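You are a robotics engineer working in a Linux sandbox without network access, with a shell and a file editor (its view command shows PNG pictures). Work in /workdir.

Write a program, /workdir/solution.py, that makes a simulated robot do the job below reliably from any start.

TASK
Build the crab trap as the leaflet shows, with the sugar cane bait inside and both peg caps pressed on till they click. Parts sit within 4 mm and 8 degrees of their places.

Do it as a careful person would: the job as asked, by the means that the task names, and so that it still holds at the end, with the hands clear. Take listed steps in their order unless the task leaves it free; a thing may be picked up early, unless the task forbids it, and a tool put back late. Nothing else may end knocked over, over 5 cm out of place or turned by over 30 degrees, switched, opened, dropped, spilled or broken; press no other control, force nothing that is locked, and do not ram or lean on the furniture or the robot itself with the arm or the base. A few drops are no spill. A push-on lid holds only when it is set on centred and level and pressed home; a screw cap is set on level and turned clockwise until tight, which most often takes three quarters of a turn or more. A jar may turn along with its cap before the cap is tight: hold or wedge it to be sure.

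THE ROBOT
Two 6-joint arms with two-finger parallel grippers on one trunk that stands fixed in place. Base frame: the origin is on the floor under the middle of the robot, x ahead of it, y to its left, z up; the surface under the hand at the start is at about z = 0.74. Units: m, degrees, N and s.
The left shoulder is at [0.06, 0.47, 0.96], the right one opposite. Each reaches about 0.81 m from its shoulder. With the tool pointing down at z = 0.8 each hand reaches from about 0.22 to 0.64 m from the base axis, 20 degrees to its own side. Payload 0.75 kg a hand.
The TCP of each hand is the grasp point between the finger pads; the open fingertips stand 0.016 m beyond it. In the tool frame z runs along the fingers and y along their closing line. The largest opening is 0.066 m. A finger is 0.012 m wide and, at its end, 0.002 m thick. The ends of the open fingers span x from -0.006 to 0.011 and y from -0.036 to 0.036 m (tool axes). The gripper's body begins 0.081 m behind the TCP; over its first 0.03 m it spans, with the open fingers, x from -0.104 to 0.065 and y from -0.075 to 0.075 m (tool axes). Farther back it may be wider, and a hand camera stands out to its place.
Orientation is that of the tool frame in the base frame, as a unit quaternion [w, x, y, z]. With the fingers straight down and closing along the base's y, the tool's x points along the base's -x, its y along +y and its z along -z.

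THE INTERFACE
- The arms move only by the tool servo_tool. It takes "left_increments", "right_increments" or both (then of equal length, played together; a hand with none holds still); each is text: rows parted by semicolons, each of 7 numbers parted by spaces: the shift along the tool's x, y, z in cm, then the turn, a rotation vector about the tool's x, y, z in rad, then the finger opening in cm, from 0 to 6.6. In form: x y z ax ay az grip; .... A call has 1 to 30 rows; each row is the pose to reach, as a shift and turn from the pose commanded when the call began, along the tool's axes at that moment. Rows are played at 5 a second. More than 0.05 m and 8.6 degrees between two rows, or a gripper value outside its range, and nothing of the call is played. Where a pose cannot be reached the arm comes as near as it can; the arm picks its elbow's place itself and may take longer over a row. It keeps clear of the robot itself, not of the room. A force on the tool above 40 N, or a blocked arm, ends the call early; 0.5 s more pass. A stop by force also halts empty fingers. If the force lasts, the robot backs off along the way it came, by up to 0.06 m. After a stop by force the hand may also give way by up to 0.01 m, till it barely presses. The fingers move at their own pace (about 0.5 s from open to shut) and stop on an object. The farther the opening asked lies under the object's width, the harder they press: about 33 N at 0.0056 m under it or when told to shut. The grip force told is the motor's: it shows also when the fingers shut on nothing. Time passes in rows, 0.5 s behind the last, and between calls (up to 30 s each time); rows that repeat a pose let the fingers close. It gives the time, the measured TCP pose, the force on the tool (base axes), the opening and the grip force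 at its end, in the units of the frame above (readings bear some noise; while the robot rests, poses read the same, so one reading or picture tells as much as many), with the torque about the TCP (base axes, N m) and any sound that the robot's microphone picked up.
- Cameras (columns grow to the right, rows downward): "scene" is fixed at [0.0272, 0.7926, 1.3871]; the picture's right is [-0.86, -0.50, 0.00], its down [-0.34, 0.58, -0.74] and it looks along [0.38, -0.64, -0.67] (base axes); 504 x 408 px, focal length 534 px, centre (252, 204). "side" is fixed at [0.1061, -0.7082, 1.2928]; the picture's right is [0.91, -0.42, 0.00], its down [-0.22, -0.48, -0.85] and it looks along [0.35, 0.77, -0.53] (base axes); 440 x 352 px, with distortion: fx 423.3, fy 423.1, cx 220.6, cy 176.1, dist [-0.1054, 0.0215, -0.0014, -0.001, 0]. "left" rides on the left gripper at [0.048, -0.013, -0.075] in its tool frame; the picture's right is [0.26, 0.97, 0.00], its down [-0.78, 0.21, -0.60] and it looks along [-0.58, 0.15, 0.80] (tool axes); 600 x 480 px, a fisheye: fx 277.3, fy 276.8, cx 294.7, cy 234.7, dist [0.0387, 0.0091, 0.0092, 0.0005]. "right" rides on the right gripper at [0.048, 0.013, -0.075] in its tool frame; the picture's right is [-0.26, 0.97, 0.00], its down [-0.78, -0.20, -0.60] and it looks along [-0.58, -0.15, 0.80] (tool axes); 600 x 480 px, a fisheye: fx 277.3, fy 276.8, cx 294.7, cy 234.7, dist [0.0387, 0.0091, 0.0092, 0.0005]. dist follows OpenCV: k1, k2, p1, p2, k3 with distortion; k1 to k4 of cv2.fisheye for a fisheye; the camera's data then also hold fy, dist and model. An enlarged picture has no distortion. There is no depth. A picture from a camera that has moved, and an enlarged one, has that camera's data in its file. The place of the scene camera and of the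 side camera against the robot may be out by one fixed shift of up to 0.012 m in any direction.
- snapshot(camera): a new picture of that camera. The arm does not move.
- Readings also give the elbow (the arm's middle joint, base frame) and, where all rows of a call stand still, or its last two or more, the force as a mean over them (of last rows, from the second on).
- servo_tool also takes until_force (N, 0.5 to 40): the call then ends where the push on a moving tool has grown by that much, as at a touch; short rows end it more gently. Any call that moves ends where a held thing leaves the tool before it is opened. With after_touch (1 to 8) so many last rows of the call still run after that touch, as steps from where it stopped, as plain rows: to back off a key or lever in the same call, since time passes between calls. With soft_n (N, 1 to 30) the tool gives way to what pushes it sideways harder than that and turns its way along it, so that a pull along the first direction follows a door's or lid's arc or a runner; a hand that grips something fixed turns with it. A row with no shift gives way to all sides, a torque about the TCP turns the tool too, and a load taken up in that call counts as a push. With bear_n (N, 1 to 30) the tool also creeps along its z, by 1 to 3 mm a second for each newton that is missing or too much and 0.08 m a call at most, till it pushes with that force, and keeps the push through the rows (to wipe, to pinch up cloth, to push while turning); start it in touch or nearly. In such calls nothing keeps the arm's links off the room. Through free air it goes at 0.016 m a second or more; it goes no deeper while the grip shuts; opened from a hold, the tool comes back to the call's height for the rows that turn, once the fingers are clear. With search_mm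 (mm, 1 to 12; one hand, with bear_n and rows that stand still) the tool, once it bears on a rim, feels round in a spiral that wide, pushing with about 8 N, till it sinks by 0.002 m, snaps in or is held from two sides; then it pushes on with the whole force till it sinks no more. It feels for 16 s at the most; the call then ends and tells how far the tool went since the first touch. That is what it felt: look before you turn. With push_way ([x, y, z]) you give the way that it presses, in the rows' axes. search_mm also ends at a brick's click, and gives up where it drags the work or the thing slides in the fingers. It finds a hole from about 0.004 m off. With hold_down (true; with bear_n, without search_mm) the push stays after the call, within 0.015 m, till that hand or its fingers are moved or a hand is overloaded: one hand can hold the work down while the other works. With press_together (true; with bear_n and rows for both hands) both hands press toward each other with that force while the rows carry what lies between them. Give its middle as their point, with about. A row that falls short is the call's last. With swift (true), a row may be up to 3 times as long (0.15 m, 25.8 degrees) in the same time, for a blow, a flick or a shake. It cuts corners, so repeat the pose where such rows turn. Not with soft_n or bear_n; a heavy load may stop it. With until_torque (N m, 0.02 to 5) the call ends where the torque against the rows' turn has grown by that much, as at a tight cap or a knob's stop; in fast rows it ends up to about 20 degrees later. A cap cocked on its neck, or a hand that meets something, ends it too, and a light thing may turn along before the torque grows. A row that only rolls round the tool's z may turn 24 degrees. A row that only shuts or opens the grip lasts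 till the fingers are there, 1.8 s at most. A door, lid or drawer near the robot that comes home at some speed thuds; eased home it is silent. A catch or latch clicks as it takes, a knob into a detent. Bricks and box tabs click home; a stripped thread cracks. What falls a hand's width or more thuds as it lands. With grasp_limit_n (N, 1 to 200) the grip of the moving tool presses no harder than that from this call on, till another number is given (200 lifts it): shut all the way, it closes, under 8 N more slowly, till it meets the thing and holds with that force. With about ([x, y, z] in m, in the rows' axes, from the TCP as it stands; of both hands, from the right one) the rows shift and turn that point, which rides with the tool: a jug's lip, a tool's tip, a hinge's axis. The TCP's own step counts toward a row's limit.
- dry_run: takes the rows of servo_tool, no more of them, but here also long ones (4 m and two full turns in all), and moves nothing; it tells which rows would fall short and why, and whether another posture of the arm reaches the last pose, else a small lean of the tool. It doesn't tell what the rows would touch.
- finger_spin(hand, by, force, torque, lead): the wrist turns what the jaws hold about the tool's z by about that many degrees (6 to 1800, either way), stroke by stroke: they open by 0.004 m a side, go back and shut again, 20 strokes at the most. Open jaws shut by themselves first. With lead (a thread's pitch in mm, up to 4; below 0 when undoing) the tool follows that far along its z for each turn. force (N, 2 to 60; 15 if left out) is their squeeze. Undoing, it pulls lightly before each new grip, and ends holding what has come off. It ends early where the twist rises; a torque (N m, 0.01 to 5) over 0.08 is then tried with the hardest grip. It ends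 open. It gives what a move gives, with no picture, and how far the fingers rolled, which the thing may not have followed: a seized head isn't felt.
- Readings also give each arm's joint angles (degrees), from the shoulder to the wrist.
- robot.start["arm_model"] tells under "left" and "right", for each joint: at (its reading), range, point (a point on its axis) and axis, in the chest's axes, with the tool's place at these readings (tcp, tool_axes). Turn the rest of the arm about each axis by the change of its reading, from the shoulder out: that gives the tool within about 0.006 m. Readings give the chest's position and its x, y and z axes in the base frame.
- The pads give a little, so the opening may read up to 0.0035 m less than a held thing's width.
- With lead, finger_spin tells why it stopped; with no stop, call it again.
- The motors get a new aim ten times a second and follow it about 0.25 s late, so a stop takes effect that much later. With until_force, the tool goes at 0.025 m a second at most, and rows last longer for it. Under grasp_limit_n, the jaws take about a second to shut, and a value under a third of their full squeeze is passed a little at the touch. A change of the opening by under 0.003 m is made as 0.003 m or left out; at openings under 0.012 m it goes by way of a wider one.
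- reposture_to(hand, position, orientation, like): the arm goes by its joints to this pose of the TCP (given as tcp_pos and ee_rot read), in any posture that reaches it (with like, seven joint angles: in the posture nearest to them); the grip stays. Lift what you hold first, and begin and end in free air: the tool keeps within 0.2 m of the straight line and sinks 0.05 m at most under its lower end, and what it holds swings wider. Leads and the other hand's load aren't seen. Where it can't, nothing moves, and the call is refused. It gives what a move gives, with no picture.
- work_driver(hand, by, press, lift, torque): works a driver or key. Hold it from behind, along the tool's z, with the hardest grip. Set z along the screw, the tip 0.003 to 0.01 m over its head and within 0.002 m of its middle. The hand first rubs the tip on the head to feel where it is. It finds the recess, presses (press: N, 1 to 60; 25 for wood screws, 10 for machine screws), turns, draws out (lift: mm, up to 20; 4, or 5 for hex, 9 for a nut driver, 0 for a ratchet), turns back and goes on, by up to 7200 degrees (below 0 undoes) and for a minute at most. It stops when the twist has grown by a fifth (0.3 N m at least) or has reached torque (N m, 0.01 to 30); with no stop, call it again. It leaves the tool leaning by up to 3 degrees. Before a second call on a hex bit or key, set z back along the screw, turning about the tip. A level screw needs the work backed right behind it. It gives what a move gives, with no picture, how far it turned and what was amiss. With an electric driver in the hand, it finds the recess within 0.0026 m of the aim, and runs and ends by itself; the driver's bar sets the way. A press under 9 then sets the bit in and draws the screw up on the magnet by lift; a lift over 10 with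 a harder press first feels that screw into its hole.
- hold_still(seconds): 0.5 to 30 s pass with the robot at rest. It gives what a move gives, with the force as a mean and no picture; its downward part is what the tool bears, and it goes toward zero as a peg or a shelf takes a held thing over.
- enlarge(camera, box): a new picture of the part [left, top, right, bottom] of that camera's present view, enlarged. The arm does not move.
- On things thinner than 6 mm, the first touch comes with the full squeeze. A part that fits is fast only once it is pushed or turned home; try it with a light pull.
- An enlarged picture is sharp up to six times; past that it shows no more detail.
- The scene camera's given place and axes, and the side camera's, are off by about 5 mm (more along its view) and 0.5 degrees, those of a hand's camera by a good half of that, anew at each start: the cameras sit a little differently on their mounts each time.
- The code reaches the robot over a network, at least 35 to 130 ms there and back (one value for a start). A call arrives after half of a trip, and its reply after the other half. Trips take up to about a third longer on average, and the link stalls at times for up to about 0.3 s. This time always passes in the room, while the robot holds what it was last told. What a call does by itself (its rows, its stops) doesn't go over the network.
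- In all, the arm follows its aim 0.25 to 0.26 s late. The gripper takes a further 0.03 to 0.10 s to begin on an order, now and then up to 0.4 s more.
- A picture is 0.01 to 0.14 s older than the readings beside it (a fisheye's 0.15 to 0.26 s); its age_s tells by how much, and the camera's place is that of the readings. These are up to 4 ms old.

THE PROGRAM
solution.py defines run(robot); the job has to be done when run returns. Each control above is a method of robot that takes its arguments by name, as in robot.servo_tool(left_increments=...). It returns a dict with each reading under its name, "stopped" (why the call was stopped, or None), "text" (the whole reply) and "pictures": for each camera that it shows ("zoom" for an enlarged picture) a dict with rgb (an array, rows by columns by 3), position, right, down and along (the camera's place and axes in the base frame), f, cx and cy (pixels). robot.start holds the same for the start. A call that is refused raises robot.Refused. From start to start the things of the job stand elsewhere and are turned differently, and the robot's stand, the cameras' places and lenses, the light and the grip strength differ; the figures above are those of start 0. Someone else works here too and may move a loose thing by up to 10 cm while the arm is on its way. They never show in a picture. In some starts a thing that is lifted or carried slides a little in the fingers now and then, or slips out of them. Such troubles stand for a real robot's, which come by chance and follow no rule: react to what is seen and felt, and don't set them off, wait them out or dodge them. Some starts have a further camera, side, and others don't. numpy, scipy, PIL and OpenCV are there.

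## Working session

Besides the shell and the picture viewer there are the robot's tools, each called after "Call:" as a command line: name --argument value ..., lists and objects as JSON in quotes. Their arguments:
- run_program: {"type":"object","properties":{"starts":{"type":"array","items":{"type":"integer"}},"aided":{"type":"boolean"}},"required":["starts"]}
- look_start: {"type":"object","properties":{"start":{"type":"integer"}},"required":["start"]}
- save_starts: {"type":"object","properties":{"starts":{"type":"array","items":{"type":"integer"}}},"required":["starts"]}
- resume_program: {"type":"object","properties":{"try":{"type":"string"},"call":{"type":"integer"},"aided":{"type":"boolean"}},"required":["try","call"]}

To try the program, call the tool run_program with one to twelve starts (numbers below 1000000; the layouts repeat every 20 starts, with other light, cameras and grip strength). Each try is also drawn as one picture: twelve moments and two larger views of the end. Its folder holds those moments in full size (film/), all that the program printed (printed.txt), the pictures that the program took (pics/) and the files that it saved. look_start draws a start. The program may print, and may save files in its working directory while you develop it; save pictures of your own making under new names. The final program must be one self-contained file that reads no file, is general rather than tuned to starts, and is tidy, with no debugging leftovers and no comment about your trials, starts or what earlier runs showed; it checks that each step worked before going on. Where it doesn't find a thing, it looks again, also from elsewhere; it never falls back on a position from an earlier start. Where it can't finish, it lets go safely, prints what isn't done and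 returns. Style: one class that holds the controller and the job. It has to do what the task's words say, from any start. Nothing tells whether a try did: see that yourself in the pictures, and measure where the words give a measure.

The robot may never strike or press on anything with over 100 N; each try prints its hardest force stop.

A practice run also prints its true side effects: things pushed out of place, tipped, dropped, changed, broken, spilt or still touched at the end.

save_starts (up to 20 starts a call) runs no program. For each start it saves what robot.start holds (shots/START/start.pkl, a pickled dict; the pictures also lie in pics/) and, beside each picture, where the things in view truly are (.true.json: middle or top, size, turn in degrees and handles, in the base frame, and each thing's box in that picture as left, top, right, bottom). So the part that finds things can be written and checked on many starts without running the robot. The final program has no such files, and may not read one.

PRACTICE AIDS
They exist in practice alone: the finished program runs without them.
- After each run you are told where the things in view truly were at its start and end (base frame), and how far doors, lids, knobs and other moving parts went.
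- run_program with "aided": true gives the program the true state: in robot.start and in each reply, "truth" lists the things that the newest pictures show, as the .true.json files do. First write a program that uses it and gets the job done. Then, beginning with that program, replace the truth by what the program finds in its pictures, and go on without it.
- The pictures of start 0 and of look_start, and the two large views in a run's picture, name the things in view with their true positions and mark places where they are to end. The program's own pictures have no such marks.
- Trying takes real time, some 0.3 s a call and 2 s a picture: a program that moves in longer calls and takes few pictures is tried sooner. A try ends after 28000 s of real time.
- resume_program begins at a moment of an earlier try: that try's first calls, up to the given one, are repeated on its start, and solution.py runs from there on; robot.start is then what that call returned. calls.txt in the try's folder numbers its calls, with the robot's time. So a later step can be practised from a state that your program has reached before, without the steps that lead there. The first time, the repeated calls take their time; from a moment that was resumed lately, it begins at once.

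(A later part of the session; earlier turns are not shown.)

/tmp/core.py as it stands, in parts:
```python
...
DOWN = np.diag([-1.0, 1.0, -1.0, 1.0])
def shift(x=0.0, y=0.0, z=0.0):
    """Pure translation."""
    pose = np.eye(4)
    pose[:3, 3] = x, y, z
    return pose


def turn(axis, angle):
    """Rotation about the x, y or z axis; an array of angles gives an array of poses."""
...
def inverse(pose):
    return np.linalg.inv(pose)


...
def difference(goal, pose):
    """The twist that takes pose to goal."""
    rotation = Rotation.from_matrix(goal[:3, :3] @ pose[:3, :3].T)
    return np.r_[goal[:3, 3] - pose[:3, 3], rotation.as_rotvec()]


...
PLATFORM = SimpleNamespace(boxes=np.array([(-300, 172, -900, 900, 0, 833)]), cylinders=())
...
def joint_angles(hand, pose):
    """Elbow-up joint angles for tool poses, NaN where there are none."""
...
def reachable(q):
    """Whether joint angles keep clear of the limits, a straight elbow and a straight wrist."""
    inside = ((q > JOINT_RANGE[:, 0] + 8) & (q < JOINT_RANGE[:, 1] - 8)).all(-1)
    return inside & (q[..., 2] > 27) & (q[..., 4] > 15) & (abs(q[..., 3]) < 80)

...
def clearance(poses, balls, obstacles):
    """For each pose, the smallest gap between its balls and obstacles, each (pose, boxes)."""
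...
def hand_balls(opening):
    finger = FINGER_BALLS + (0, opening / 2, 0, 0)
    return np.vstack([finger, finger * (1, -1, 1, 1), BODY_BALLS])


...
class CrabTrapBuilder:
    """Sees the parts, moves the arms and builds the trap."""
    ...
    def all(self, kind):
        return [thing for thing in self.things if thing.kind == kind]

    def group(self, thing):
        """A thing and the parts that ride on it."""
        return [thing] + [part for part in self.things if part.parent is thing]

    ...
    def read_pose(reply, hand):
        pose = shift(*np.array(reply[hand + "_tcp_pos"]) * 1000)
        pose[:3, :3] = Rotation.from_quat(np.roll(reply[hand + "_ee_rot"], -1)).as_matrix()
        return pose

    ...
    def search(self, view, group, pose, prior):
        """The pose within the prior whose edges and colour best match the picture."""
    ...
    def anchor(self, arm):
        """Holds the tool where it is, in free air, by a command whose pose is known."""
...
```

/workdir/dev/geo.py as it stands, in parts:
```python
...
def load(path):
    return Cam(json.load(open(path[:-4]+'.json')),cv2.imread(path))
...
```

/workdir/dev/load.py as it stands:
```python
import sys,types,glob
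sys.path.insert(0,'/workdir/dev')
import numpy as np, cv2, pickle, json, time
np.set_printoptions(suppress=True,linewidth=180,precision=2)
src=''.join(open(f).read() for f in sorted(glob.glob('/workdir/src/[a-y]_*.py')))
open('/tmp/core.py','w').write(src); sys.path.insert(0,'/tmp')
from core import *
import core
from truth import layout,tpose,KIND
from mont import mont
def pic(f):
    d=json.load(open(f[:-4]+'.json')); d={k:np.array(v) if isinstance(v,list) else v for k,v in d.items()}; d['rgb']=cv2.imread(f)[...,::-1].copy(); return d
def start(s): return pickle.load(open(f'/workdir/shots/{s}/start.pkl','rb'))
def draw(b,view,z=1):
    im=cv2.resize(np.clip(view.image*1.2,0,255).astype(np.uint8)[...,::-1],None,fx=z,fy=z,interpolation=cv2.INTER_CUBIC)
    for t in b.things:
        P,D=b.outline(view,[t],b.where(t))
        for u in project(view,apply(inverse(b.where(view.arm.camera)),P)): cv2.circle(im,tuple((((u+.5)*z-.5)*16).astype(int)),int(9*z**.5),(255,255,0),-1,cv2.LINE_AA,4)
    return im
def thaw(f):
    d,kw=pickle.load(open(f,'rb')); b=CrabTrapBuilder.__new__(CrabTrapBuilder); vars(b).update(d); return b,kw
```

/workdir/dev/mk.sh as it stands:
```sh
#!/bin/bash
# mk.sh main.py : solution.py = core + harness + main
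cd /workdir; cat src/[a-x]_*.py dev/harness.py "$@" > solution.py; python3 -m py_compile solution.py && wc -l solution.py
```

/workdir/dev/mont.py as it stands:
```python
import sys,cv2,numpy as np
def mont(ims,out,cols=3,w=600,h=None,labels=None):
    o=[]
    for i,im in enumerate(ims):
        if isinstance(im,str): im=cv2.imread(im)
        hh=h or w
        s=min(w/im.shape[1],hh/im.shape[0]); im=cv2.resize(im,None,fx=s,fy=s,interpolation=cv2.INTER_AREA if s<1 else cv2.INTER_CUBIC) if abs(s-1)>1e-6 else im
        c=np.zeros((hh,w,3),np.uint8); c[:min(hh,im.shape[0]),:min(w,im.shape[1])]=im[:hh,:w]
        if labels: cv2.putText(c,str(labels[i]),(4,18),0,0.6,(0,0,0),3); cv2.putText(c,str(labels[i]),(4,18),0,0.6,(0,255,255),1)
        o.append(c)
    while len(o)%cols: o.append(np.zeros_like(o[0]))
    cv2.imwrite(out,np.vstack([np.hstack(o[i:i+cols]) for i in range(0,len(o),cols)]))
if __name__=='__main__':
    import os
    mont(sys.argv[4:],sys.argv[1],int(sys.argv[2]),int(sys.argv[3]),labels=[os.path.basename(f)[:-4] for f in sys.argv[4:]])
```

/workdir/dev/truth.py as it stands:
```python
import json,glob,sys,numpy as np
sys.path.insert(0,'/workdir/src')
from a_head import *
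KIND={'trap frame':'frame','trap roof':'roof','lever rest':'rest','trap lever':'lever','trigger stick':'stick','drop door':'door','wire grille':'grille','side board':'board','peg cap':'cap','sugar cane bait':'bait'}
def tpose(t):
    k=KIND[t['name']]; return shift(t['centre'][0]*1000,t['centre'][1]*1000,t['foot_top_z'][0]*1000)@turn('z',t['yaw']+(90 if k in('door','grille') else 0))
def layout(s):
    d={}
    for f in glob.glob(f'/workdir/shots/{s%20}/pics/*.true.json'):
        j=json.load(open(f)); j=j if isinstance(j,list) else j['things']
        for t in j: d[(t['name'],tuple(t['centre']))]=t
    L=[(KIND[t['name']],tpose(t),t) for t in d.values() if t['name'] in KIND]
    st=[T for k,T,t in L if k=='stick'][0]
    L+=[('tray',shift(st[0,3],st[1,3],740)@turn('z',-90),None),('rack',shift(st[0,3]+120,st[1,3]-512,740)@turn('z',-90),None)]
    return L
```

```bash
cd /workdir; python3 - <<'E'
import pickle,numpy as np
L=pickle.load(open('runs/022_start3/calls.pkl','rb'))
for i in (253,255,256,258,265,267,270,271,280,288):
    n,kw,o=L[i-1]; print(i,n,o.get('text','')[:700].replace('\n',' | ')); print()
E
python3 dev/mont.py /tmp/a.png 2 700 runs/022_start3/look_0254.jpg runs/022_start3/look_0289.jpg runs/022_start3/film/*0[45]*
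```

```text
253 servo_tool time: 363.6 | left_tcp_pos: [0.2355, 0.1706, 0.765] | left_ee_rot: [0.009, 0.439, 0.898, 0.015] | left_force: [0.2, -0.5, 3.2] | left_ft_torque: [0.06, 0.04, 0.06] | left_width: 0.0394 | left_grip_force: 0.0 | left_joint angles: [60.7, 23.8, 0.0, 121.3, -3.4, 35.1, 11.4] | left_elbow: [0.146, 0.317, 1.2099] | left hand out of reach, approached as far as the arm can: row 7 (row 7: the arm would meet the robot's body; short by 0.006 m and 0.0 degrees) | right_tcp_pos: [0.2859, -0.4615, 1.08] | right_ee_rot: [-0.008, 0.061, 0.997, 0.037] | right_force: [1.2, -0.6, 0.6] | right_ft_torque: [0.01, 0.0, 0.08] | right_width: 0.0199 | right_grip_force: 0.0 | right_joint angles: [-1.6, -24.6, 0.0, 110.4, 4.3, 95.0, 5.7] | right_elbow:

255 servo_tool time: 364.6 | left_tcp_pos: [0.2356, 0.1715, 0.764] | left_ee_rot: [0.009, 0.438, 0.899, 0.016] | left_force: [0.6, 0.0, 2.2] | left_ft_torque: [-0.01, 0.03, -0.05] | left_width: 0.0394 | left_grip_force: 0.1 | left_joint angles: [60.7, 23.9, 0.0, 121.3, -3.6, 35.1, 11.6] | left_elbow: [0.146, 0.3159, 1.2101] | right_tcp_pos: [0.2859, -0.4615, 1.08] | right_ee_rot: [-0.008, 0.061, 0.997, 0.037] | right_force: [1.3, -0.1, -0.5] | right_ft_torque: [0.0, 0.02, 0.07] | right_width: 0.0199 | right_grip_force: 0.0 | right_joint angles: [-1.6, -24.6, 0.0, 110.4, 4.3, 95.0, 5.7] | right_elbow: [-0.011, -0.4679, 1.258] | left joints allow a turn about the tool's z of: [180.0, -160.0] | chest position: [-0.0, 0.0, 0.9598] | chest axes: [[

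256 servo_tool time: 365.4 | left_tcp_pos: [0.2355, 0.171, 0.764] | left_ee_rot: [0.009, 0.44, 0.898, 0.014] | left_force: [-2.6, 1.7, 2.3] | left_ft_torque: [0.12, 0.05, 0.08] | left_width: 0.0394 | left_grip_force: 0.0 | left_joint angles: [60.7, 23.9, 0.0, 121.3, -3.4, 35.0, 11.3] | left_elbow: [0.146, 0.3159, 1.2101] | right_tcp_pos: [0.2859, -0.4615, 1.08] | right_ee_rot: [-0.008, 0.061, 0.997, 0.037] | right_force: [0.3, 0.5, -0.4] | right_ft_torque: [0.02, 0.02, 0.04] | right_width: 0.0199 | right_grip_force: 0.1 | right_joint angles: [-1.6, -24.6, 0.0, 110.4, 4.3, 95.0, 5.7] | right_elbow: [-0.011, -0.4679, 1.258] | left joints allow a turn about the tool's z of: [180.0, -160.0] | chest position: [-0.0, 0.0, 0.9598] | chest axes: [[1.0

258 servo_tool time: 366.9 | left_tcp_pos: [0.2351, 0.1714, 0.764] | left_ee_rot: [0.008, 0.438, 0.899, 0.016] | left_force: [-3.3, 4.0, 2.1] | left_ft_torque: [-0.11, -0.1, 0.06] | left_width: 0.0394 | left_grip_force: 0.1 | left_joint angles: [60.7, 23.9, 0.0, 121.3, -3.3, 35.2, 11.4] | left_elbow: [0.146, 0.3159, 1.2101] | right_tcp_pos: [0.2859, -0.4615, 1.08] | right_ee_rot: [-0.008, 0.061, 0.997, 0.037] | right_force: [0.4, -0.1, -0.6] | right_ft_torque: [0.0, 0.03, 0.03] | right_width: 0.0199 | right_grip_force: 0.0 | right_joint angles: [-1.6, -24.6, 0.0, 110.4, 4.3, 95.0, 5.7] | right_elbow: [-0.011, -0.4679, 1.258] | left joints allow a turn about the tool's z of: [180.0, -160.0] | chest position: [-0.0, 0.0, 0.9598] | chest axes: [[

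265 servo_tool time: 378.1 | left_tcp_pos: [0.2293, 0.0641, 0.8892] | left_ee_rot: [0.009, 0.63, 0.776, 0.03] | left_force: [0.7, 0.4, 2.0] | left_ft_torque: [0.07, 0.07, -0.05] | left_width: 0.0193 | left_grip_force: 28.9 | left_joint angles: [69.0, 22.6, 0.0, 92.2, -3.9, 66.2, -7.6] | left_elbow: [0.121, 0.3109, 1.214] | right_tcp_pos: [0.2858, -0.4616, 1.08] | right_ee_rot: [-0.008, 0.061, 0.997, 0.037] | right_force: [1.1, 0.9, -0.6] | right_ft_torque: [0.05, 0.03, 0.04] | right_width: 0.0199 | right_grip_force: 0.1 | right_joint angles: [-1.7, -24.6, 0.0, 110.4, 4.3, 95.0, 5.7] | right_elbow: [-0.011, -0.4679, 1.258] | left joints allow a turn about the tool's z of: [160.0, -180.0] | chest position: [-0.0, 0.0, 0.9598] | chest axes: [[1.0

267 servo_tool time: 380.7 | left_tcp_pos: [0.2291, 0.0637, 0.886] | left_ee_rot: [0.009, 0.63, 0.776, 0.029] | left_force: [0.1, 0.9, 2.8] | left_ft_torque: [0.13, 0.02, -0.06] | left_width: 0.0193 | left_grip_force: 28.9 | left_joint angles: [69.0, 22.8, 0.0, 92.4, -3.9, 65.6, -7.6] | left_elbow: [0.1212, 0.3102, 1.2129] | right_tcp_pos: [0.2858, -0.4617, 1.08] | right_ee_rot: [-0.008, 0.062, 0.997, 0.037] | right_force: [0.2, 0.4, 0.4] | right_ft_torque: [0.01, 0.0, 0.02] | right_width: 0.0199 | right_grip_force: 0.1 | right_joint angles: [-1.7, -24.6, 0.0, 110.4, 4.3, 95.0, 5.7] | right_elbow: [-0.011, -0.4679, 1.258] | left joints allow a turn about the tool's z of: [160.0, -180.0] | chest position: [-0.0, 0.0, 0.9598] | chest axes: [[1.0

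270 servo_tool time: 383.0 | left_tcp_pos: [0.2293, 0.0633, 0.8853] | left_ee_rot: [0.011, 0.631, 0.775, 0.03] | left_force: [0.9, -0.8, 3.0] | left_ft_torque: [0.08, 0.09, -0.09] | left_width: 0.0193 | left_grip_force: 28.9 | left_joint angles: [69.0, 22.9, 0.0, 92.5, -3.9, 65.3, -7.6] | left_elbow: [0.1212, 0.3102, 1.2129] | right_tcp_pos: [0.2858, -0.4617, 1.08] | right_ee_rot: [-0.008, 0.062, 0.997, 0.037] | right_force: [1.4, 0.1, -0.2] | right_ft_torque: [-0.01, 0.01, 0.04] | right_width: 0.0199 | right_grip_force: 0.0 | right_joint angles: [-1.7, -24.6, 0.0, 110.4, 4.3, 95.0, 5.7] | right_elbow: [-0.011, -0.4679, 1.258] | left joints allow a turn about the tool's z of: [160.0, -180.0] | chest position: [-0.0, 0.0, 0.9598] | chest axes: 

271 servo_tool time: 383.7 | left_tcp_pos: [0.2302, 0.0639, 0.8854] | left_ee_rot: [0.012, 0.631, 0.775, 0.032] | left_force: [0.8, -2.3, 1.7] | left_ft_torque: [0.07, 0.07, -0.07] | left_width: 0.0193 | left_grip_force: 28.9 | left_joint angles: [69.0, 22.9, 0.0, 92.5, -4.2, 65.3, -7.6] | left_elbow: [0.1212, 0.3102, 1.2129] | right_tcp_pos: [0.2858, -0.4617, 1.0801] | right_ee_rot: [-0.008, 0.062, 0.997, 0.037] | right_force: [0.2, -0.2, -0.8] | right_ft_torque: [0.0, 0.02, 0.01] | right_width: 0.0199 | right_grip_force: 0.0 | right_joint angles: [-1.7, -24.6, 0.0, 110.4, 4.3, 95.0, 5.7] | right_elbow: [-0.011, -0.4679, 1.258] | left joints allow a turn about the tool's z of: [160.0, -180.0] | chest position: [-0.0, 0.0, 0.9598] | chest axes

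280 servo_tool time: 390.8 | left_tcp_pos: [0.2301, 0.0646, 0.8843] | left_ee_rot: [0.012, 0.631, 0.775, 0.034] | left_force: [0.8, -1.5, 1.5] | left_ft_torque: [0.09, 0.09, -0.09] | left_width: 0.0193 | left_grip_force: 28.9 | left_joint angles: [69.0, 22.9, 0.0, 92.6, -4.5, 65.3, -7.4] | left_elbow: [0.1212, 0.3102, 1.2129] | right_tcp_pos: [0.2858, -0.4617, 1.0801] | right_ee_rot: [-0.008, 0.062, 0.997, 0.037] | right_force: [0.0, -0.5, 0.7] | right_ft_torque: [-0.01, -0.01, 0.04] | right_width: 0.0199 | right_grip_force: 0.0 | right_joint angles: [-1.7, -24.6, 0.0, 110.4, 4.3, 95.0, 5.7] | right_elbow: [-0.011, -0.4679, 1.258] | left joints allow a turn about the tool's z of: [160.0, -180.0] | chest position: [-0.0, 0.0, 0.9598] | chest ax

288 servo_tool time: 397.1 | left_tcp_pos: [0.2251, 0.0634, 0.8827] | left_ee_rot: [0.005, 0.629, 0.777, 0.023] | left_force: [-0.1, -2.8, 1.5] | left_ft_torque: [0.08, -0.02, 0.07] | left_width: 0.0193 | left_grip_force: 29.2 | left_joint angles: [69.1, 23.0, 0.0, 92.9, -2.8, 65.1, -7.8] | left_elbow: [0.1212, 0.3102, 1.2129] | right_tcp_pos: [0.2858, -0.4618, 1.0801] | right_ee_rot: [-0.008, 0.062, 0.997, 0.037] | right_force: [0.2, 0.2, -0.1] | right_ft_torque: [0.02, 0.01, 0.03] | right_width: 0.0199 | right_grip_force: 0.0 | right_joint angles: [-1.7, -24.6, 0.0, 110.4, 4.3, 95.0, 5.7] | right_elbow: [-0.011, -0.4679, 1.258] | left joints allow a turn about the tool's z of: [160.0, -180.0] | chest position: [-0.0, 0.0, 0.9598] | chest axe
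```

View /tmp/a.png

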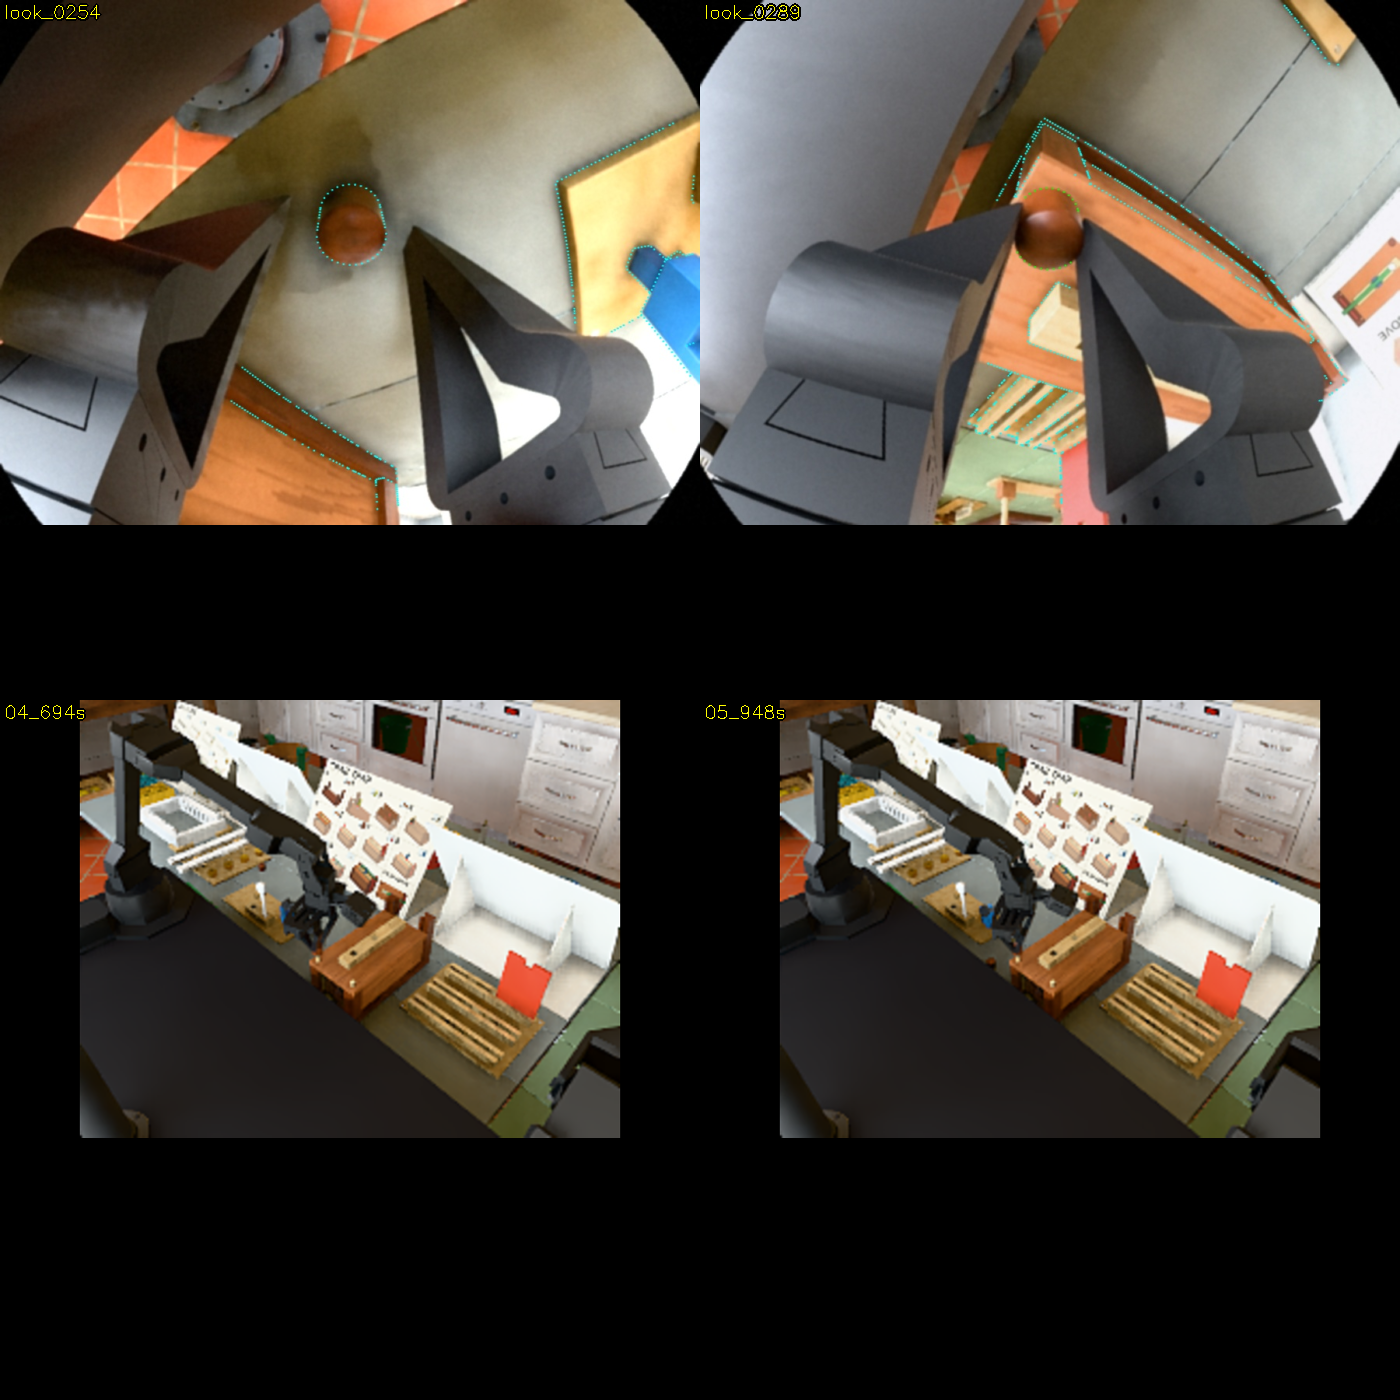

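```bash
cd /workdir; cat > dev/t_body.py <<'E'
from load import *
import re
rows=[]
for d in sorted(glob.glob('/workdir/runs/0*')):
    try: L=pickle.load(open(d+'/calls.pkl','rb'))
    except Exception: continue
    c=0; last=None
    for i,(n,kw,o) in enumerate(L):
        t=o.get('text','')
        m=re.search(r'(left|right) hand out of reach.*',t)
        if m:
            h=m.group(1); P=CrabTrapBuilder.read_pose(o,h); why=re.findall(r'\(row \d+: (.*?)\)',m.group(0))
            key=(tuple(np.round(P[:3,3]/15)))
            if key!=last:
                print(d[-11:],i+1,h,P[:3,3].round(0),'x',P[:3,0].round(2),'z',P[:3,2].round(2),why[-1][:80] if why else m.group(0)[:100],'gap %.0f'%clearance(P[None],hand_balls(o[h+'_width']*1000),[(shift(),PLATFORM.boxes)])[0]); c+=1
            last=key
            if c>5: break
E
python3 dev/t_body.py 2>&1 | tail -50; python3 - <<'E'
import pickle
L=pickle.load(open('/workdir/runs/022_start3/calls.pkl','rb'))
for i in (265,267,270,271,280): print(i,[l for l in L[i-1][2]['text'].split('\n') if 'reach' in l or 'body' in l], list(L[i-1][2].keys())[-6:])
print(list(L[252][2].keys()))
E
```

```text
021_start13 14 left [127. 350. 930.] x [-0.87  0.09 -0.49] z [ 0.48 -0.08 -0.87] the arm would meet the robot's body; short by 0.028 m and 3.0 degrees gap 60
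021_start13 42 left [ 123.  -48. 1105.] x [-0.94  0.17 -0.3 ] z [ 0.3  -0.07 -0.95] the arm is stretched; short by 0.011 m and 1.0 degrees gap 60
021_start13 46 left [ 123.  -51. 1096.] x [-0.94  0.18 -0.3 ] z [ 0.3  -0.06 -0.95] the arm is stretched; short by 0.044 m and 2.0 degrees gap 60
021_start13 48 left [ 121.  -49. 1105.] x [-0.94  0.18 -0.3 ] z [ 0.29 -0.07 -0.95] the arm is stretched; short by 0.041 m and 7.0 degrees gap 60
021_start13 50 left [ 121.  -51. 1100.] x [-0.93  0.18 -0.31] z [ 0.3  -0.07 -0.95] the arm is stretched; short by 0.045 m and 2.0 degrees gap 60
021_start13 53 right [ 255.  -58. 1042.] x [-0.99 -0.01 -0.1 ] z [ 0.1  -0.01 -0.99] the arm would meet the other arm; short by 0.004 m and 0.0 degrees gap 60
/022_start3 253 left [236. 171. 765.] x [-0.61  0.79 -0.  ] z [ 0.03  0.02 -1.  ] the arm would meet the robot's body; short by 0.006 m and 0.0 degrees gap 3
265 [] ['right_elbow', "left joints allow a turn about the tool's z of", 'chest position', 'chest axes', 'truth', 'pictures']
267 [] ['right_elbow', "left joints allow a turn about the tool's z of", 'chest position', 'chest axes', 'truth', 'pictures']
270 [] ['right_elbow', "left joints allow a turn about the tool's z of", 'chest position', 'chest axes', 'truth', 'pictures']
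271 [] ['right_elbow', "left joints allow a turn about the tool's z of", 'chest position', 'chest axes', 'truth', 'pictures']
280 [] ['right_elbow', "left joints allow a turn about the tool's z of", 'chest position', 'chest axes', 'truth', 'pictures']
['stopped', 'text', 'time', 'left_tcp_pos', 'left_ee_rot', 'left_force', 'left_ft_torque', 'left_width', 'left_grip_force', 'left_joint angles', 'left_elbow', 'left hand out of reach, approached as far as the arm can', 'right_tcp_pos', 'right_ee_rot', 'right_force', 'right_ft_torque', 'right_width', 'right_grip_force', 'right_joint angles', 'right_elbow', "left joints allow a turn about the tool's z of", 'chest position', 'chest axes', 'truth', 'pictures']
```

```bash
cd /workdir; cat > dev/m9.py <<'E'
def main(b):
    import re
    arm=b.arms[0]; b.anchor(arm)
    def rows(poses): return "; ".join(" ".join(f"{v:.5f}" for v in np.r_[difference(st,shift())*(.1,.1,.1,1,1,1),3.9]) for st in inverse(arm.command)@np.array(poses))
    out=[]
    for tilt in (0,-20,20):
      for spin in (0,-45,-90,-135,45,90,180):
        for x in (195,215,235,255,275):
            R=turn('z',spin)@DOWN@turn('y',tilt)
            P=[shift(300,171,960)@R,shift(x,171,960)@R]+[shift(x,171,z)@R for z in range(940,739,-10)]
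            if not reachable(joint_angles('left',np.array(P[1:2]))).all(): continue
            o=b.robot.dry_run(left_increments=rows(P))
            out.append((tilt,spin,x,o['text']))
            if len(out)<4: print(tilt,spin,x,o['text'][:900])
    pickle.dump(out,open('probe.pkl','wb'))
E
dev/mk.sh dev/m9.py; grep -n reposture runs/022_start1/calls.txt | head -3; sed -n 1,6p runs/022_start1/calls.txt | cut -c1-150
```

```text
2215 solution.py
1:1 1.2 s reposture_to
3:3 5.0 s reposture_to
1 1.2 s reposture_to
2 4.2 s servo_tool
3 5.0 s reposture_to
4 7.7 s servo_tool
5 7.7 s snapshot
6 15.1 s servo_tool
```

Call:
run_program --starts '[3]' --aided true

```text
start 3: the program ran to its end; ended at 6 s after 106 calls; force stops 0; side effects: none; picture: runs/023_start3/film.png
truly, at the start (base frame, m): trap frame middle [0.377, 0.099, 0.806], turned -81.0 degrees; sugar cane bait middle [0.275, 0.531, 0.76], turned 87.0 degrees; side board middle [0.338, -0.185, 0.785], turned -90.0 degrees; side board middle [0.4, -0.185, 0.785], turned -90.0 degrees; wire grille middle [0.462, -0.127, 0.785], turned 0.0 degrees; trap roof middle [0.44, 0.373, 0.753], turned -90.0 degrees; drop door middle [0.462, -0.243, 0.818], turned 0.0 degrees; lever rest middle [0.309, 0.278, 0.779], turned 69.0 degrees; trap lever middle [0.22, 0.514, 0.746], turned 86.0 degrees; trigger stick middle [0.28, 0.327, 0.807], turned -90.0 degrees; peg cap middle [0.422, 0.54, 0.75], turned -176.0 degrees; peg cap middle [0.233, 0.173, 0.75], turned 64.0 degrees; hummingbird feeder leaflet middle [0.621, -0.117, 0.873], turned 90.0 degrees; mainsail middle [0.516, -0.577, 0.851], turned 90.0 degrees
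truly, at the end (base frame, m): trap frame middle [0.377, 0.099, 0.806], turned -81.0 degrees; sugar cane bait middle [0.275, 0.531, 0.76], turned 87.0 degrees; side board middle [0.338, -0.185, 0.785], turned -90.0 degrees; side board middle [0.4, -0.185, 0.785], turned -90.0 degrees; wire grille middle [0.462, -0.127, 0.785], turned 0.0 degrees; trap roof middle [0.44, 0.373, 0.753], turned -90.0 degrees; drop door middle [0.462, -0.243, 0.818], turned 0.0 degrees; lever rest middle [0.309, 0.278, 0.779], turned 69.0 degrees; trap lever middle [0.22, 0.514, 0.746], turned 86.0 degrees; trigger stick middle [0.28, 0.327, 0.807], turned -90.0 degrees; peg cap middle [0.422, 0.54, 0.75], turned -176.0 degrees; peg cap middle [0.233, 0.173, 0.75], turned 64.0 degrees; hummingbird feeder leaflet middle [0.621, -0.117, 0.873], turned 90.0 degrees; mainsail middle [0.516, -0.577, 0.851], turned 90.0 degrees
```

```bash
cd /workdir; head -c 1500 runs/023_start3/printed.txt; cat > /tmp/t.py <<'E'
import sys; sys.path.insert(0,'/workdir/dev')
from load import *
import re
out=pickle.load(open('/workdir/runs/023_start3/probe.pkl','rb'))
for tilt,spin,x,t in out:
    m=re.findall(r'row (\d+): (.*?); short by ([\d.]+) m',t)
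    R=turn('z',spin)@DOWN@turn('y',tilt)
    if m and 'body' in m[0][1]:
        r=int(m[0][0]); z=940-10*(r-3)+float(m[0][2])*1000; P=shift(x,171,z)@R
        B=hand_balls(39); g=[clearance(P[None],B[i:i+1],[(shift(),PLATFORM.boxes)])[0] for i in range(len(B))]
        print(tilt,spin,x,'z %.0f'%z,'gap %.0f'%min(g),B[np.argmin(g)],len(m))
    else:
        g=min(clearance(np.array([shift(x,171,z)@R for z in range(940,739,-10)]),hand_balls(39),[(shift(),PLATFORM.boxes)]))
        if g<15: print(tilt,spin,x,'free',m[:1],'gap %.0f'%g)
E
python3 /tmp/t.py
```

```text
0 0 195 left hand would fall short: row 17, 18, 19, 20, 21, 22, 23 (row 17: the arm would meet the robot's body; short by 0.009 m and 0.0 degrees; no clear posture reaches the last pose from here; it does with the tool turned by [0.0, 30.0, 0.0] degrees about the base axes)
0 0 215 left hand would fall short: row 21, 22, 23 (row 21: the arm would meet the robot's body; short by 0.006 m and 0.0 degrees; no clear posture reaches the last pose from here; it does with the tool turned by [-21.0, 21.0, 0.0] degrees about the base axes)
0 0 235 left hand would fall short: row 22, 23 (row 22: the arm would meet the robot's body; short by 0.012 m and 0.0 degrees; no clear posture reaches the last pose from here; it does with the tool turned by [-11.0, 11.0, 0.0] degrees about the base axes)
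CPU 0





























































































































































































































































































































































































































































































































































































































































































































0 0 195 z 809 gap 5 [  9.   32.5 -30.   10. ] 1
0 0 215 z 766 gap 4 [ 55. -11. -84.  13.] 1
0 0 235 z 762 gap 2 [ 55. -11. -84.  13.] 1
0 -45 195 z 854 gap 6 [  6.  -21.5  13.    3. ] 1
0 -45 215 z 835 gap 15 [  7.  -28.5 -12.    8. ] 1
0 -45 235 z 794 gap 17 [ 17.  -35.5 -50.   11. ] 1
0 -90 195 z 854 gap 5 [  0.5 -21.5  13.    3. ] 1
0 -90 215 z 845 gap 16 [ -2.  -24.5   2.    5. ] 1
0 -90 235 z 799 gap 20 [ -9.  -32.5 -30.   10. ] 1
0 -90 255 free [] gap 5
0 -135 195 z 854 gap 8 [  0.5 -21.5  13.    3. ] 1
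0 -135 215 z 830 gap 14 [ -4.  -28.5 -12.    8. ] 1
0 -135 235 z 792 gap 16 [-17.  -35.5 -50.   11. ] 1
0 -135 255 free [] gap 5
0 45 195 z 854 gap 6 [ 6.  21.5 13.   3. ] 1
0 45 215 z 835 gap 15 [  7.   28.5 -12.    8. ] 1
0 45 235 z 794 gap 17 [ 17.   35.5 -50.   11. ] 1
0 90 195 z 854 gap 5 [ 0.5 21.5 13.   3. ] 1
0 90 215 z 844 gap 16 [-2.  24.5  2.   5. ] 1
0 90 235 z 797 gap 20 [-17.   35.5 -50.   11. ] 1
0 90 255 free [] gap 5
0 180 195 z 810 gap 6 [ -9.   32.5 -30.   10. ] 1
0 180 215 z 751 gap 10 [-18. -62. -88.  16.] 1
0 180 235 free [] gap 3
0 180 255 free [] gap 3
0 180 275 free [] gap 5
-20 0 195 z 828 gap 5 [  7.   28.5 -12.    8. ] 1
-20 0 215 z 805 gap 5 [ 17.   35.5 -50.   11. ] 1
-20 0 235 z 790 gap 4 [ 55. -11. -84.  13.] 1
-20 0 255 z 789 gap 3 [ 55. -11. -84.  13.] 1
-20 0 275 free [] gap 10
-20 -45 195 z 855 gap 7 [  6.  -21.5  13.    3. ] 1
-20 -45 215 z 839 gap 13 [  7.  -28.5 -12.    8. ] 1
-20 -45 235 z 814 gap 15 [ 17.  -35.5 -50.   11. ] 1
-20 -45 255 z 774 gap 5 [ 55. -11. -84.  13.] 1
-20 -90 195 z 856 gap 6 [  6.  -21.5  13.    3. ] 1
-20 -90 215 z 847 gap 16 [  7.  -24.5   2.    5. ] 1
-20 -90 235 z 806 gap 20 [ 17.  -35.5 -50.   11. ] 1
-20 -90 255 free [] gap 5
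-20 -135 195 z 856 gap 9 [  0.5 -21.5  13.    3. ] 1
-20 -135 215 z 821 gap 15 [ -4.  -28.5 -12.    8. ] 1
-20 -135 235 free [] gap 12
-20 45 195 z 855 gap 7 [ 6.  21.5 13.   3. ] 1
-20 45 215 z 839 gap 13 [  7.   28.5 -12.    8. ] 1
-20 45 235 z 814 gap 15 [ 17.   35.5 -50.   11. ] 1
-20 45 255 z 774 gap 5 [ 55.  11. -84.  13.] 1
-20 90 195 z 856 gap 6 [ 6.  21.5 13.   3. ] 1
-20 90 215 z 846 gap 15 [ 7.  24.5  2.   5. ] 1
-20 90 235 z 805 gap 19 [ 17.   35.5 -50.   11. ] 1
-20 90 255 free [] gap 5
-20 180 195 free [] gap 13
20 0 195 z 751 gap 3 [ 55. -11. -84.  13.] 1
20 0 215 free [] gap 8
20 -45 195 z 854 gap 7 [  0.5 -21.5  13.    3. ] 1
20 -45 215 z 831 gap 16 [  7.  -24.5   2.    5. ] 1
20 -90 195 z 854 gap 6 [  0.5 -21.5  13.    3. ] 1
20 -90 215 z 845 gap 16 [ -2.  -24.5   2.    5. ] 1
20 -90 235 z 806 gap 20 [-17.  -35.5 -50.   11. ] 1
20 -90 255 free [] gap 5
20 -135 195 z 854 gap 11 [  0.5 -21.5  13.    3. ] 1
20 -135 215 z 835 gap 13 [ -4.  -28.5 -12.    8. ] 1
20 -135 235 z 815 gap 16 [-17.  -35.5 -50.   11. ] 1
20 -135 255 z 784 gap 8 [ -94.  -11. -116.   20.] 1
20 -135 275 z 782 gap 6 [ -94.  -11. -116.   20.] 1
20 45 195 z 854 gap 7 [ 0.5 21.5 13.   3. ] 1
20 45 215 z 830 gap 16 [ 7.  24.5  2.   5. ] 1
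20 90 195 z 854 gap 6 [ 0.5 21.5 13.   3. ] 1
20 90 215 z 845 gap 16 [-2.  24.5  2.   5. ] 1
20 90 235 z 806 gap 20 [-17.   35.5 -50.   11. ] 1
20 90 255 free [] gap 5
20 180 195 z 826 gap 7 [ -4.   28.5 -12.    8. ] 1
20 180 215 z 802 gap 3 [-17.   35.5 -50.   11. ] 1
20 180 235 z 784 gap 8 [ -94.  -11. -116.   20.] 1
20 180 255 z 784 gap 8 [ -94.  -11. -116.   20.] 1
20 180 275 z 784 gap 8 [ -94.  -11. -116.   20.] 1
```

```bash
cd /workdir; grep -v '^$' runs/022_start13/printed.txt | grep LOOK | sed 's/  */ /g' | grep -o '^\[[0-9]*\]\|<bait[^>]*>' | tr '\n' ' '; python3 dev/mont.py /tmp/a.png 3 620 runs/022_start13/look_00{05,10,15,17,19,21}.jpg
```

```text
[5] [5] <bait 0.85/11 0.84/11> [7] [7] <bait 0.77/21> [10] [10] [13] [13] <bait 0.84/32 0.83/32> [15] [15] [17] [17] [19] [19] <bait 0.74/25 0.61/27L> [21] [21] [24] [24] [27] [27] <bait 0.54/24L> [29] [29] <bait 0.44/19L> [32] [32] [34] [34] [37] [37] [39] [39] [41] [41] [43] [43] [46] [46] [49] [49] [51] [51] <bait 0.70/25 0.66/27L> [53] [53] [56] [56] <bait 0.62/24L> [59] [59] [61] [61] [64] [64] [66] [66] [69] [69] <bait 0.61/14L 0.53/13L> [71] [71] <bait 0.55/19> 
```

View /tmp/a.png

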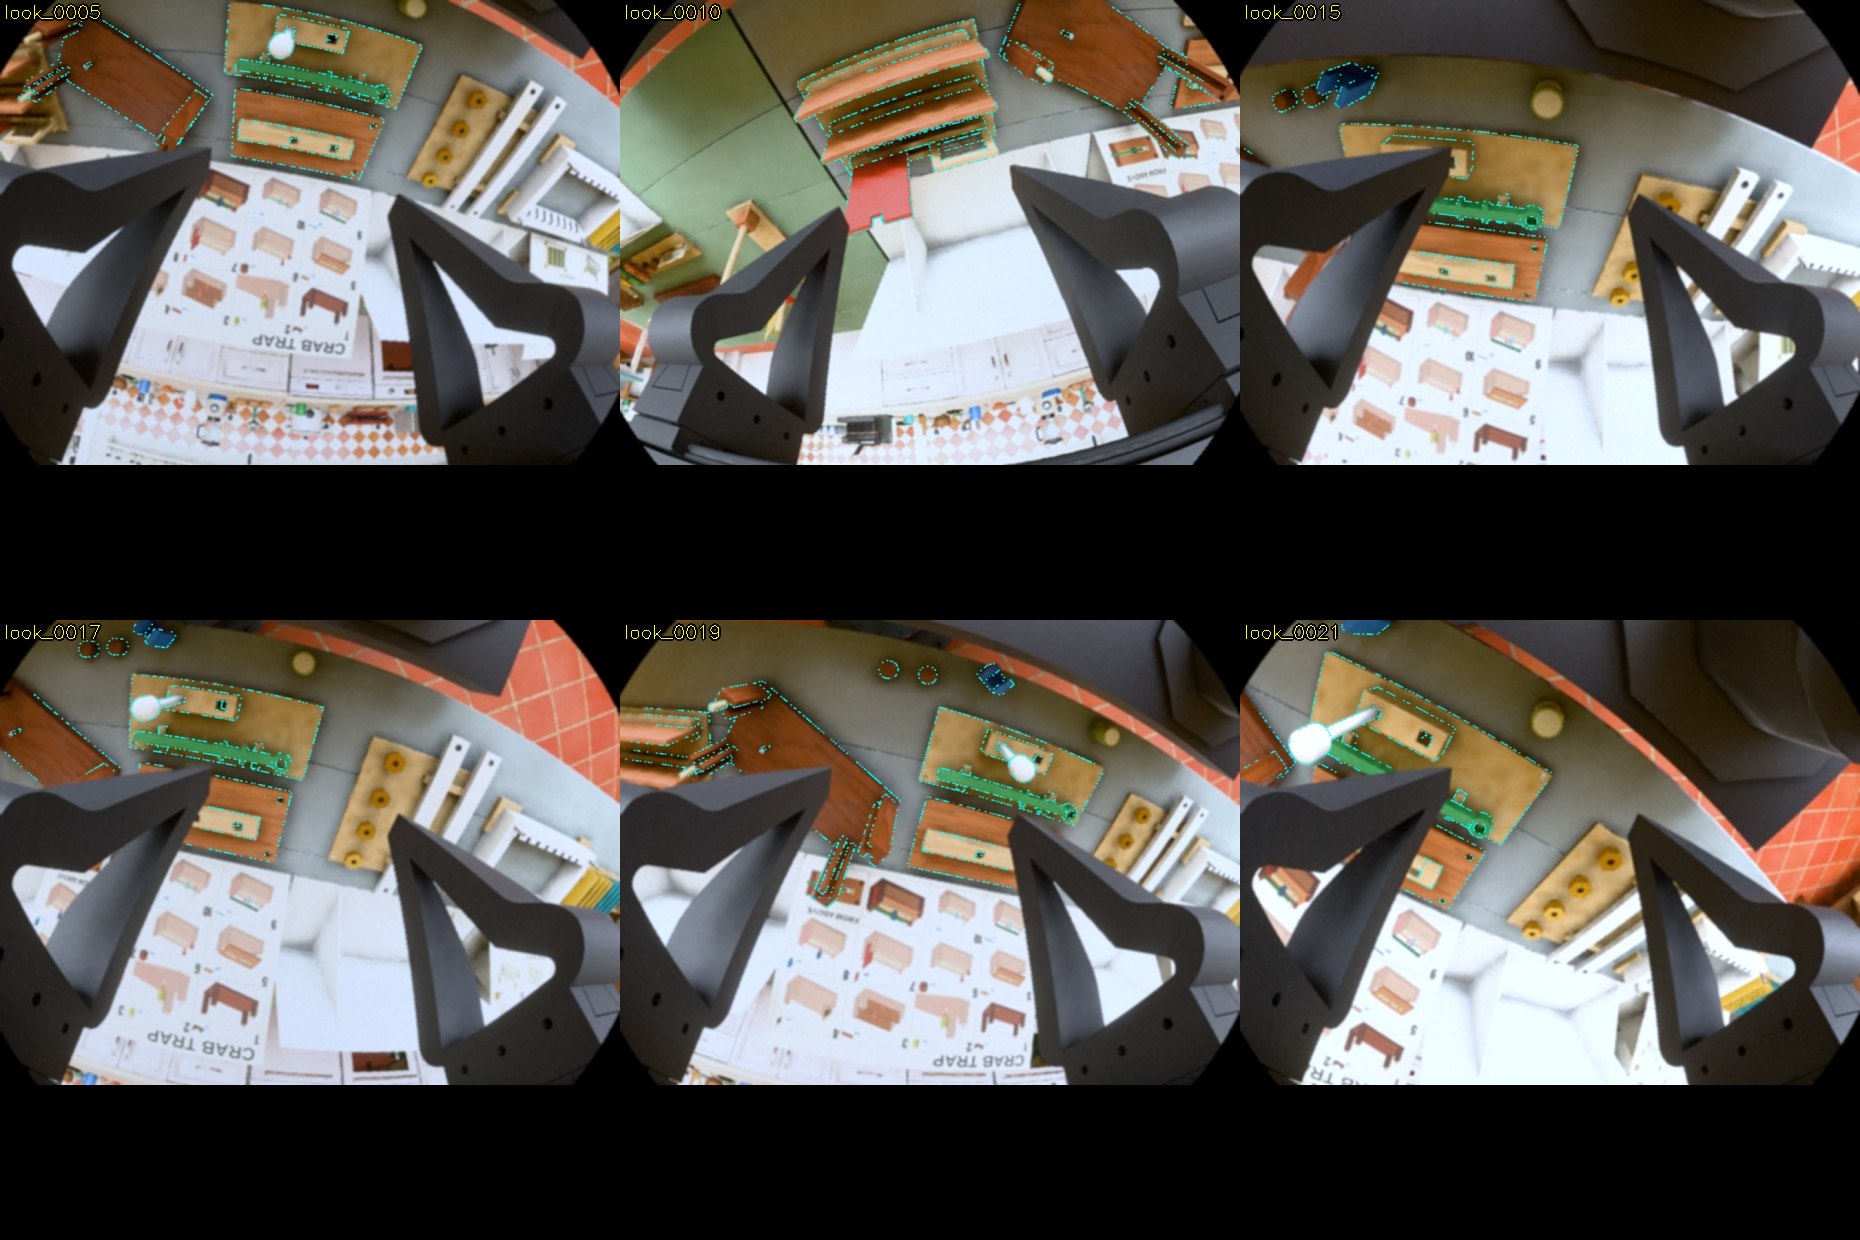

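```bash
cd /workdir; cat dev/replay.py dev/t_find.py dev/t_find.sh dev/t_plan.py dev/t_plan.sh; ls runs | tr '\n' ' '
```

```text
from load import *
class R:
    def __init__(s,st): s.start=st
def looks(run):
    """yields (builder with the poses of the look, view, dump)"""
    D=pickle.load(open(f'/workdir/runs/{run}/looks.pkl','rb')); C=pickle.load(open(f'/workdir/runs/{run}/calls.pkl','rb'))
    files=sorted(f for f in glob.glob(f'/workdir/runs/{run}/pics/*.png') if f.endswith(('left.png','right.png')) and '/000_' not in f)
    snaps=[i+1 for i,c in enumerate(C) if c[0]=='snapshot' and c[1]['camera'] in HANDS]
    b=CrabTrapBuilder(R(start(0)))
    for d in D:
        if d['n'] not in snaps: continue
        f=files[snaps.index(d['n'])]; a=b.arms[HANDS.index(d['hand'])]
        a.pose=d['tool']; a.tool.pose=shift(); a.camera.pose=inverse(d['tool'])@d['cam']; a.width=d['width']
        b.things=[Node(kind=k,parent=None,pose=T,shape=b.shapes[k],held=h,fitted=False) for k,T,h in d['things']]
        yield b,b.view(a,pic(f)),d
from survey import *
ORDER=[4,3,1,0,6,5,2]
def truth_err(k0,P,shape,L,d):
    c=apply(P,shape.middle); best=None
    for k,T,u in L:
        if k!=k0: continue
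        tc=np.array(u['centre'])*1000 if u else apply(T,shape.middle); e=c-tc-d
        per={'rest':180}.get(k,180 if k in PLATES else 360)
        yaw=0 if k in ROUND else (heading(P)-heading(T)+per/2)%per-per/2
        lying=(u is not None and u['tilt']>45); 
        if best is None or length(e)<best[0]: best=(length(e),e,yaw,lying!=(P[2,2]<.7))
    return best
ALL=[]
for s in map(int,sys.argv[1:]):
    b,views,_=shots('018_start%d'%s); L=layout(s); V=[]
    for v in views: V.append((v,dict(b.reply)))
    log=[]; t0=time.time(); out=[]
    def note(tag,*a):
        if tag=='spot':
            for f in a[2]: e=truth_err(a[1].kind,f.place,a[1].shape,L,0); ALL.append((a[1].kind,e[0]<30,abs(e[2])<20 and not e[3],f.merit,f.edges,f.colour,f.count,s,n,f is a[2][0]))
            if a[2]: log.append((a[1].kind,a[2][0].merit))
        if tag=='review' and length(a[1][:3])>8: out.append('REV %s %s'%(a[0],a[1].round(1)))
    b.note=note
    for n,i in enumerate(ORDER):
        v,r=V[i]; b.read(r); known=list(b.things); seen=b.study(v,known); log.clear()
        for t,ok in zip(known,seen):
            if ok is False: out.append('!%s%d'%(t.kind,n))
            if ok is not None and t.kind not in STANDS+PLATES: b.review(v,t)
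        b.discover(v)
        for t in b.things:
            if t not in known: out.append('%s%d'%(t.kind[:4],n))
        if not b.missing() and n>=3: break
    print(s,'%.0fs'%(time.time()-t0),n+1,'views;',' '.join(out),'MISSING',b.missing())
    if b.things:
        t=b.things[0]; d=truth_err(t.kind,t.pose,t.shape,L,0)[1]*(1,1,0); print('    shift',d,[(t.kind,e[1].round(),round(e[2]),bool(e[3])) for t in b.things for e in [truth_err(t.kind,t.pose,t.shape,L,d)] if e[0]>8 or abs(e[2])>6 or e[3]])
pickle.dump(ALL,open('/tmp/all_%s.pkl'%sys.argv[1],'wb'))
(python3 dev/t_find.py 40 41 42 43 44 > /tmp/a.txt 2>&1 &  python3 dev/t_find.py 45 46 47 48 49 > /tmp/b.txt 2>&1; wait); cat /tmp/a.txt /tmp/b.txt
python3 - <<'F'
import pickle,numpy as np
A=pickle.load(open('/tmp/all_40.pkl','rb'))+pickle.load(open('/tmp/all_45.pkl','rb'))
for k in sorted({a[0] for a in A}):
    t=[a[3] for a in A if a[0]==k and a[1] and a[2] and a[9]]; w=sorted([(round(a[3],2),a[7],a[8]) for a in A if a[0]==k and a[1] and not a[2] and a[9]])[-3:]; f=sorted([(round(a[3],2),a[7],a[8]) for a in A if a[0]==k and not a[1]])[-3:]
    print(k,len(t),np.percentile(t,(0,20,50)).round(2) if t else '','turned',[tuple(map(float,x)) for x in w],'false',[tuple(map(float,x)) for x in f])
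F
from load import *
import os
class R:
    def __init__(s,st): s.start=st
def world(s):
    b=CrabTrapBuilder(R(start(s)))
    for k,T,t in layout(s):
        if t and t['tilt']>45:
            sh=b.shapes[k]; T=shift(*T[:2,3],740+sh.size[0]/2)@turn('z',t['yaw']+float(os.environ.get('LY',90)))@turn('y',90)@shift(*-sh.middle)
        b.new_thing(k,T)
    return b
if __name__=='__main__':
  for s in map(int,sys.argv[1:]):
    b=world(s); fr=b.all('frame')[0]; out=[]; t0=time.time()
    def drag(arm,grip,route): out.append('DRAG(%s%d %d,%d,%.0f>%d,%d,%.0f L%.1f)'%(arm.hand[0],len(route),*route[0][:2,3],heading(route[0]),*route[-1][:2,3],heading(route[-1]),b.leverage(route,grip))); fr.pose=route[-1].copy(); return 1
    def carry(w):
        t=w.thing
        if w.base: t.parent=fr; t.pose=t.seat=w.seat; t.fitted=True; out.append('%s%s%.0f'%(t.kind[:2],w.arm.hand[0].upper(),w.cost)+('AB'[int(w.tool[0,0]<0)] if t.kind=='board' else ''))
        else: out.append('%s(%s %s %d,%d>%d,%d w%d c%.0f)'%('LAY' if lies(w.seat) else 'ASIDE',t.kind,w.arm.hand[0],*t.pose[:2,3],*w.seat[:2,3],w.width,w.cost)); t.pose=w.seat
    b.drag=drag; b.carry=carry; b.confirm=lambda *a,**k:None
    for i,kind in enumerate(STEPS):
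        try: carry(b.prepare(STEPS[i:]))
        except Trouble as e: out.append('!!! '+str(e)); break
    print(s,'%.0fs'%(time.time()-t0),' '.join(out),flush=True)
(python3 dev/t_plan.py 0 1 2 3 4 5 6 7 8 9 > /tmp/a.txt 2>&1 & python3 dev/t_plan.py 10 11 12 13 14 15 16 17 18 19 > /tmp/b.txt 2>&1; wait); cat /tmp/a.txt /tmp/b.txt
002_start0 003_start0 004_start0 005_start0 005_start1 005_start13 005_start3 005_start4 006_start0 006_start13 006_start4 007_start0 008_start0 009_start10 010_start0 010_start10 011_start0 011_start10 012_start0 012_start10 012_start21 012_start33 013_start0 013_start21 013_start33 014_start0 014_start13 014_start4 014_start7 015_start0 015_start4 015_start5 015_start7 016_start0 017_start24 017_start25 017_start27 017_start31 018_start40 018_start41 018_start42 018_start43 018_start44 018_start45 018_start46 018_start47 018_start48 018_start49 020_start0 020_start13 020_start2 020_start3 021_start1 021_start13 021_start3 021_start8 022_start1 022_start13 022_start3 022_start8 023_start3 
```

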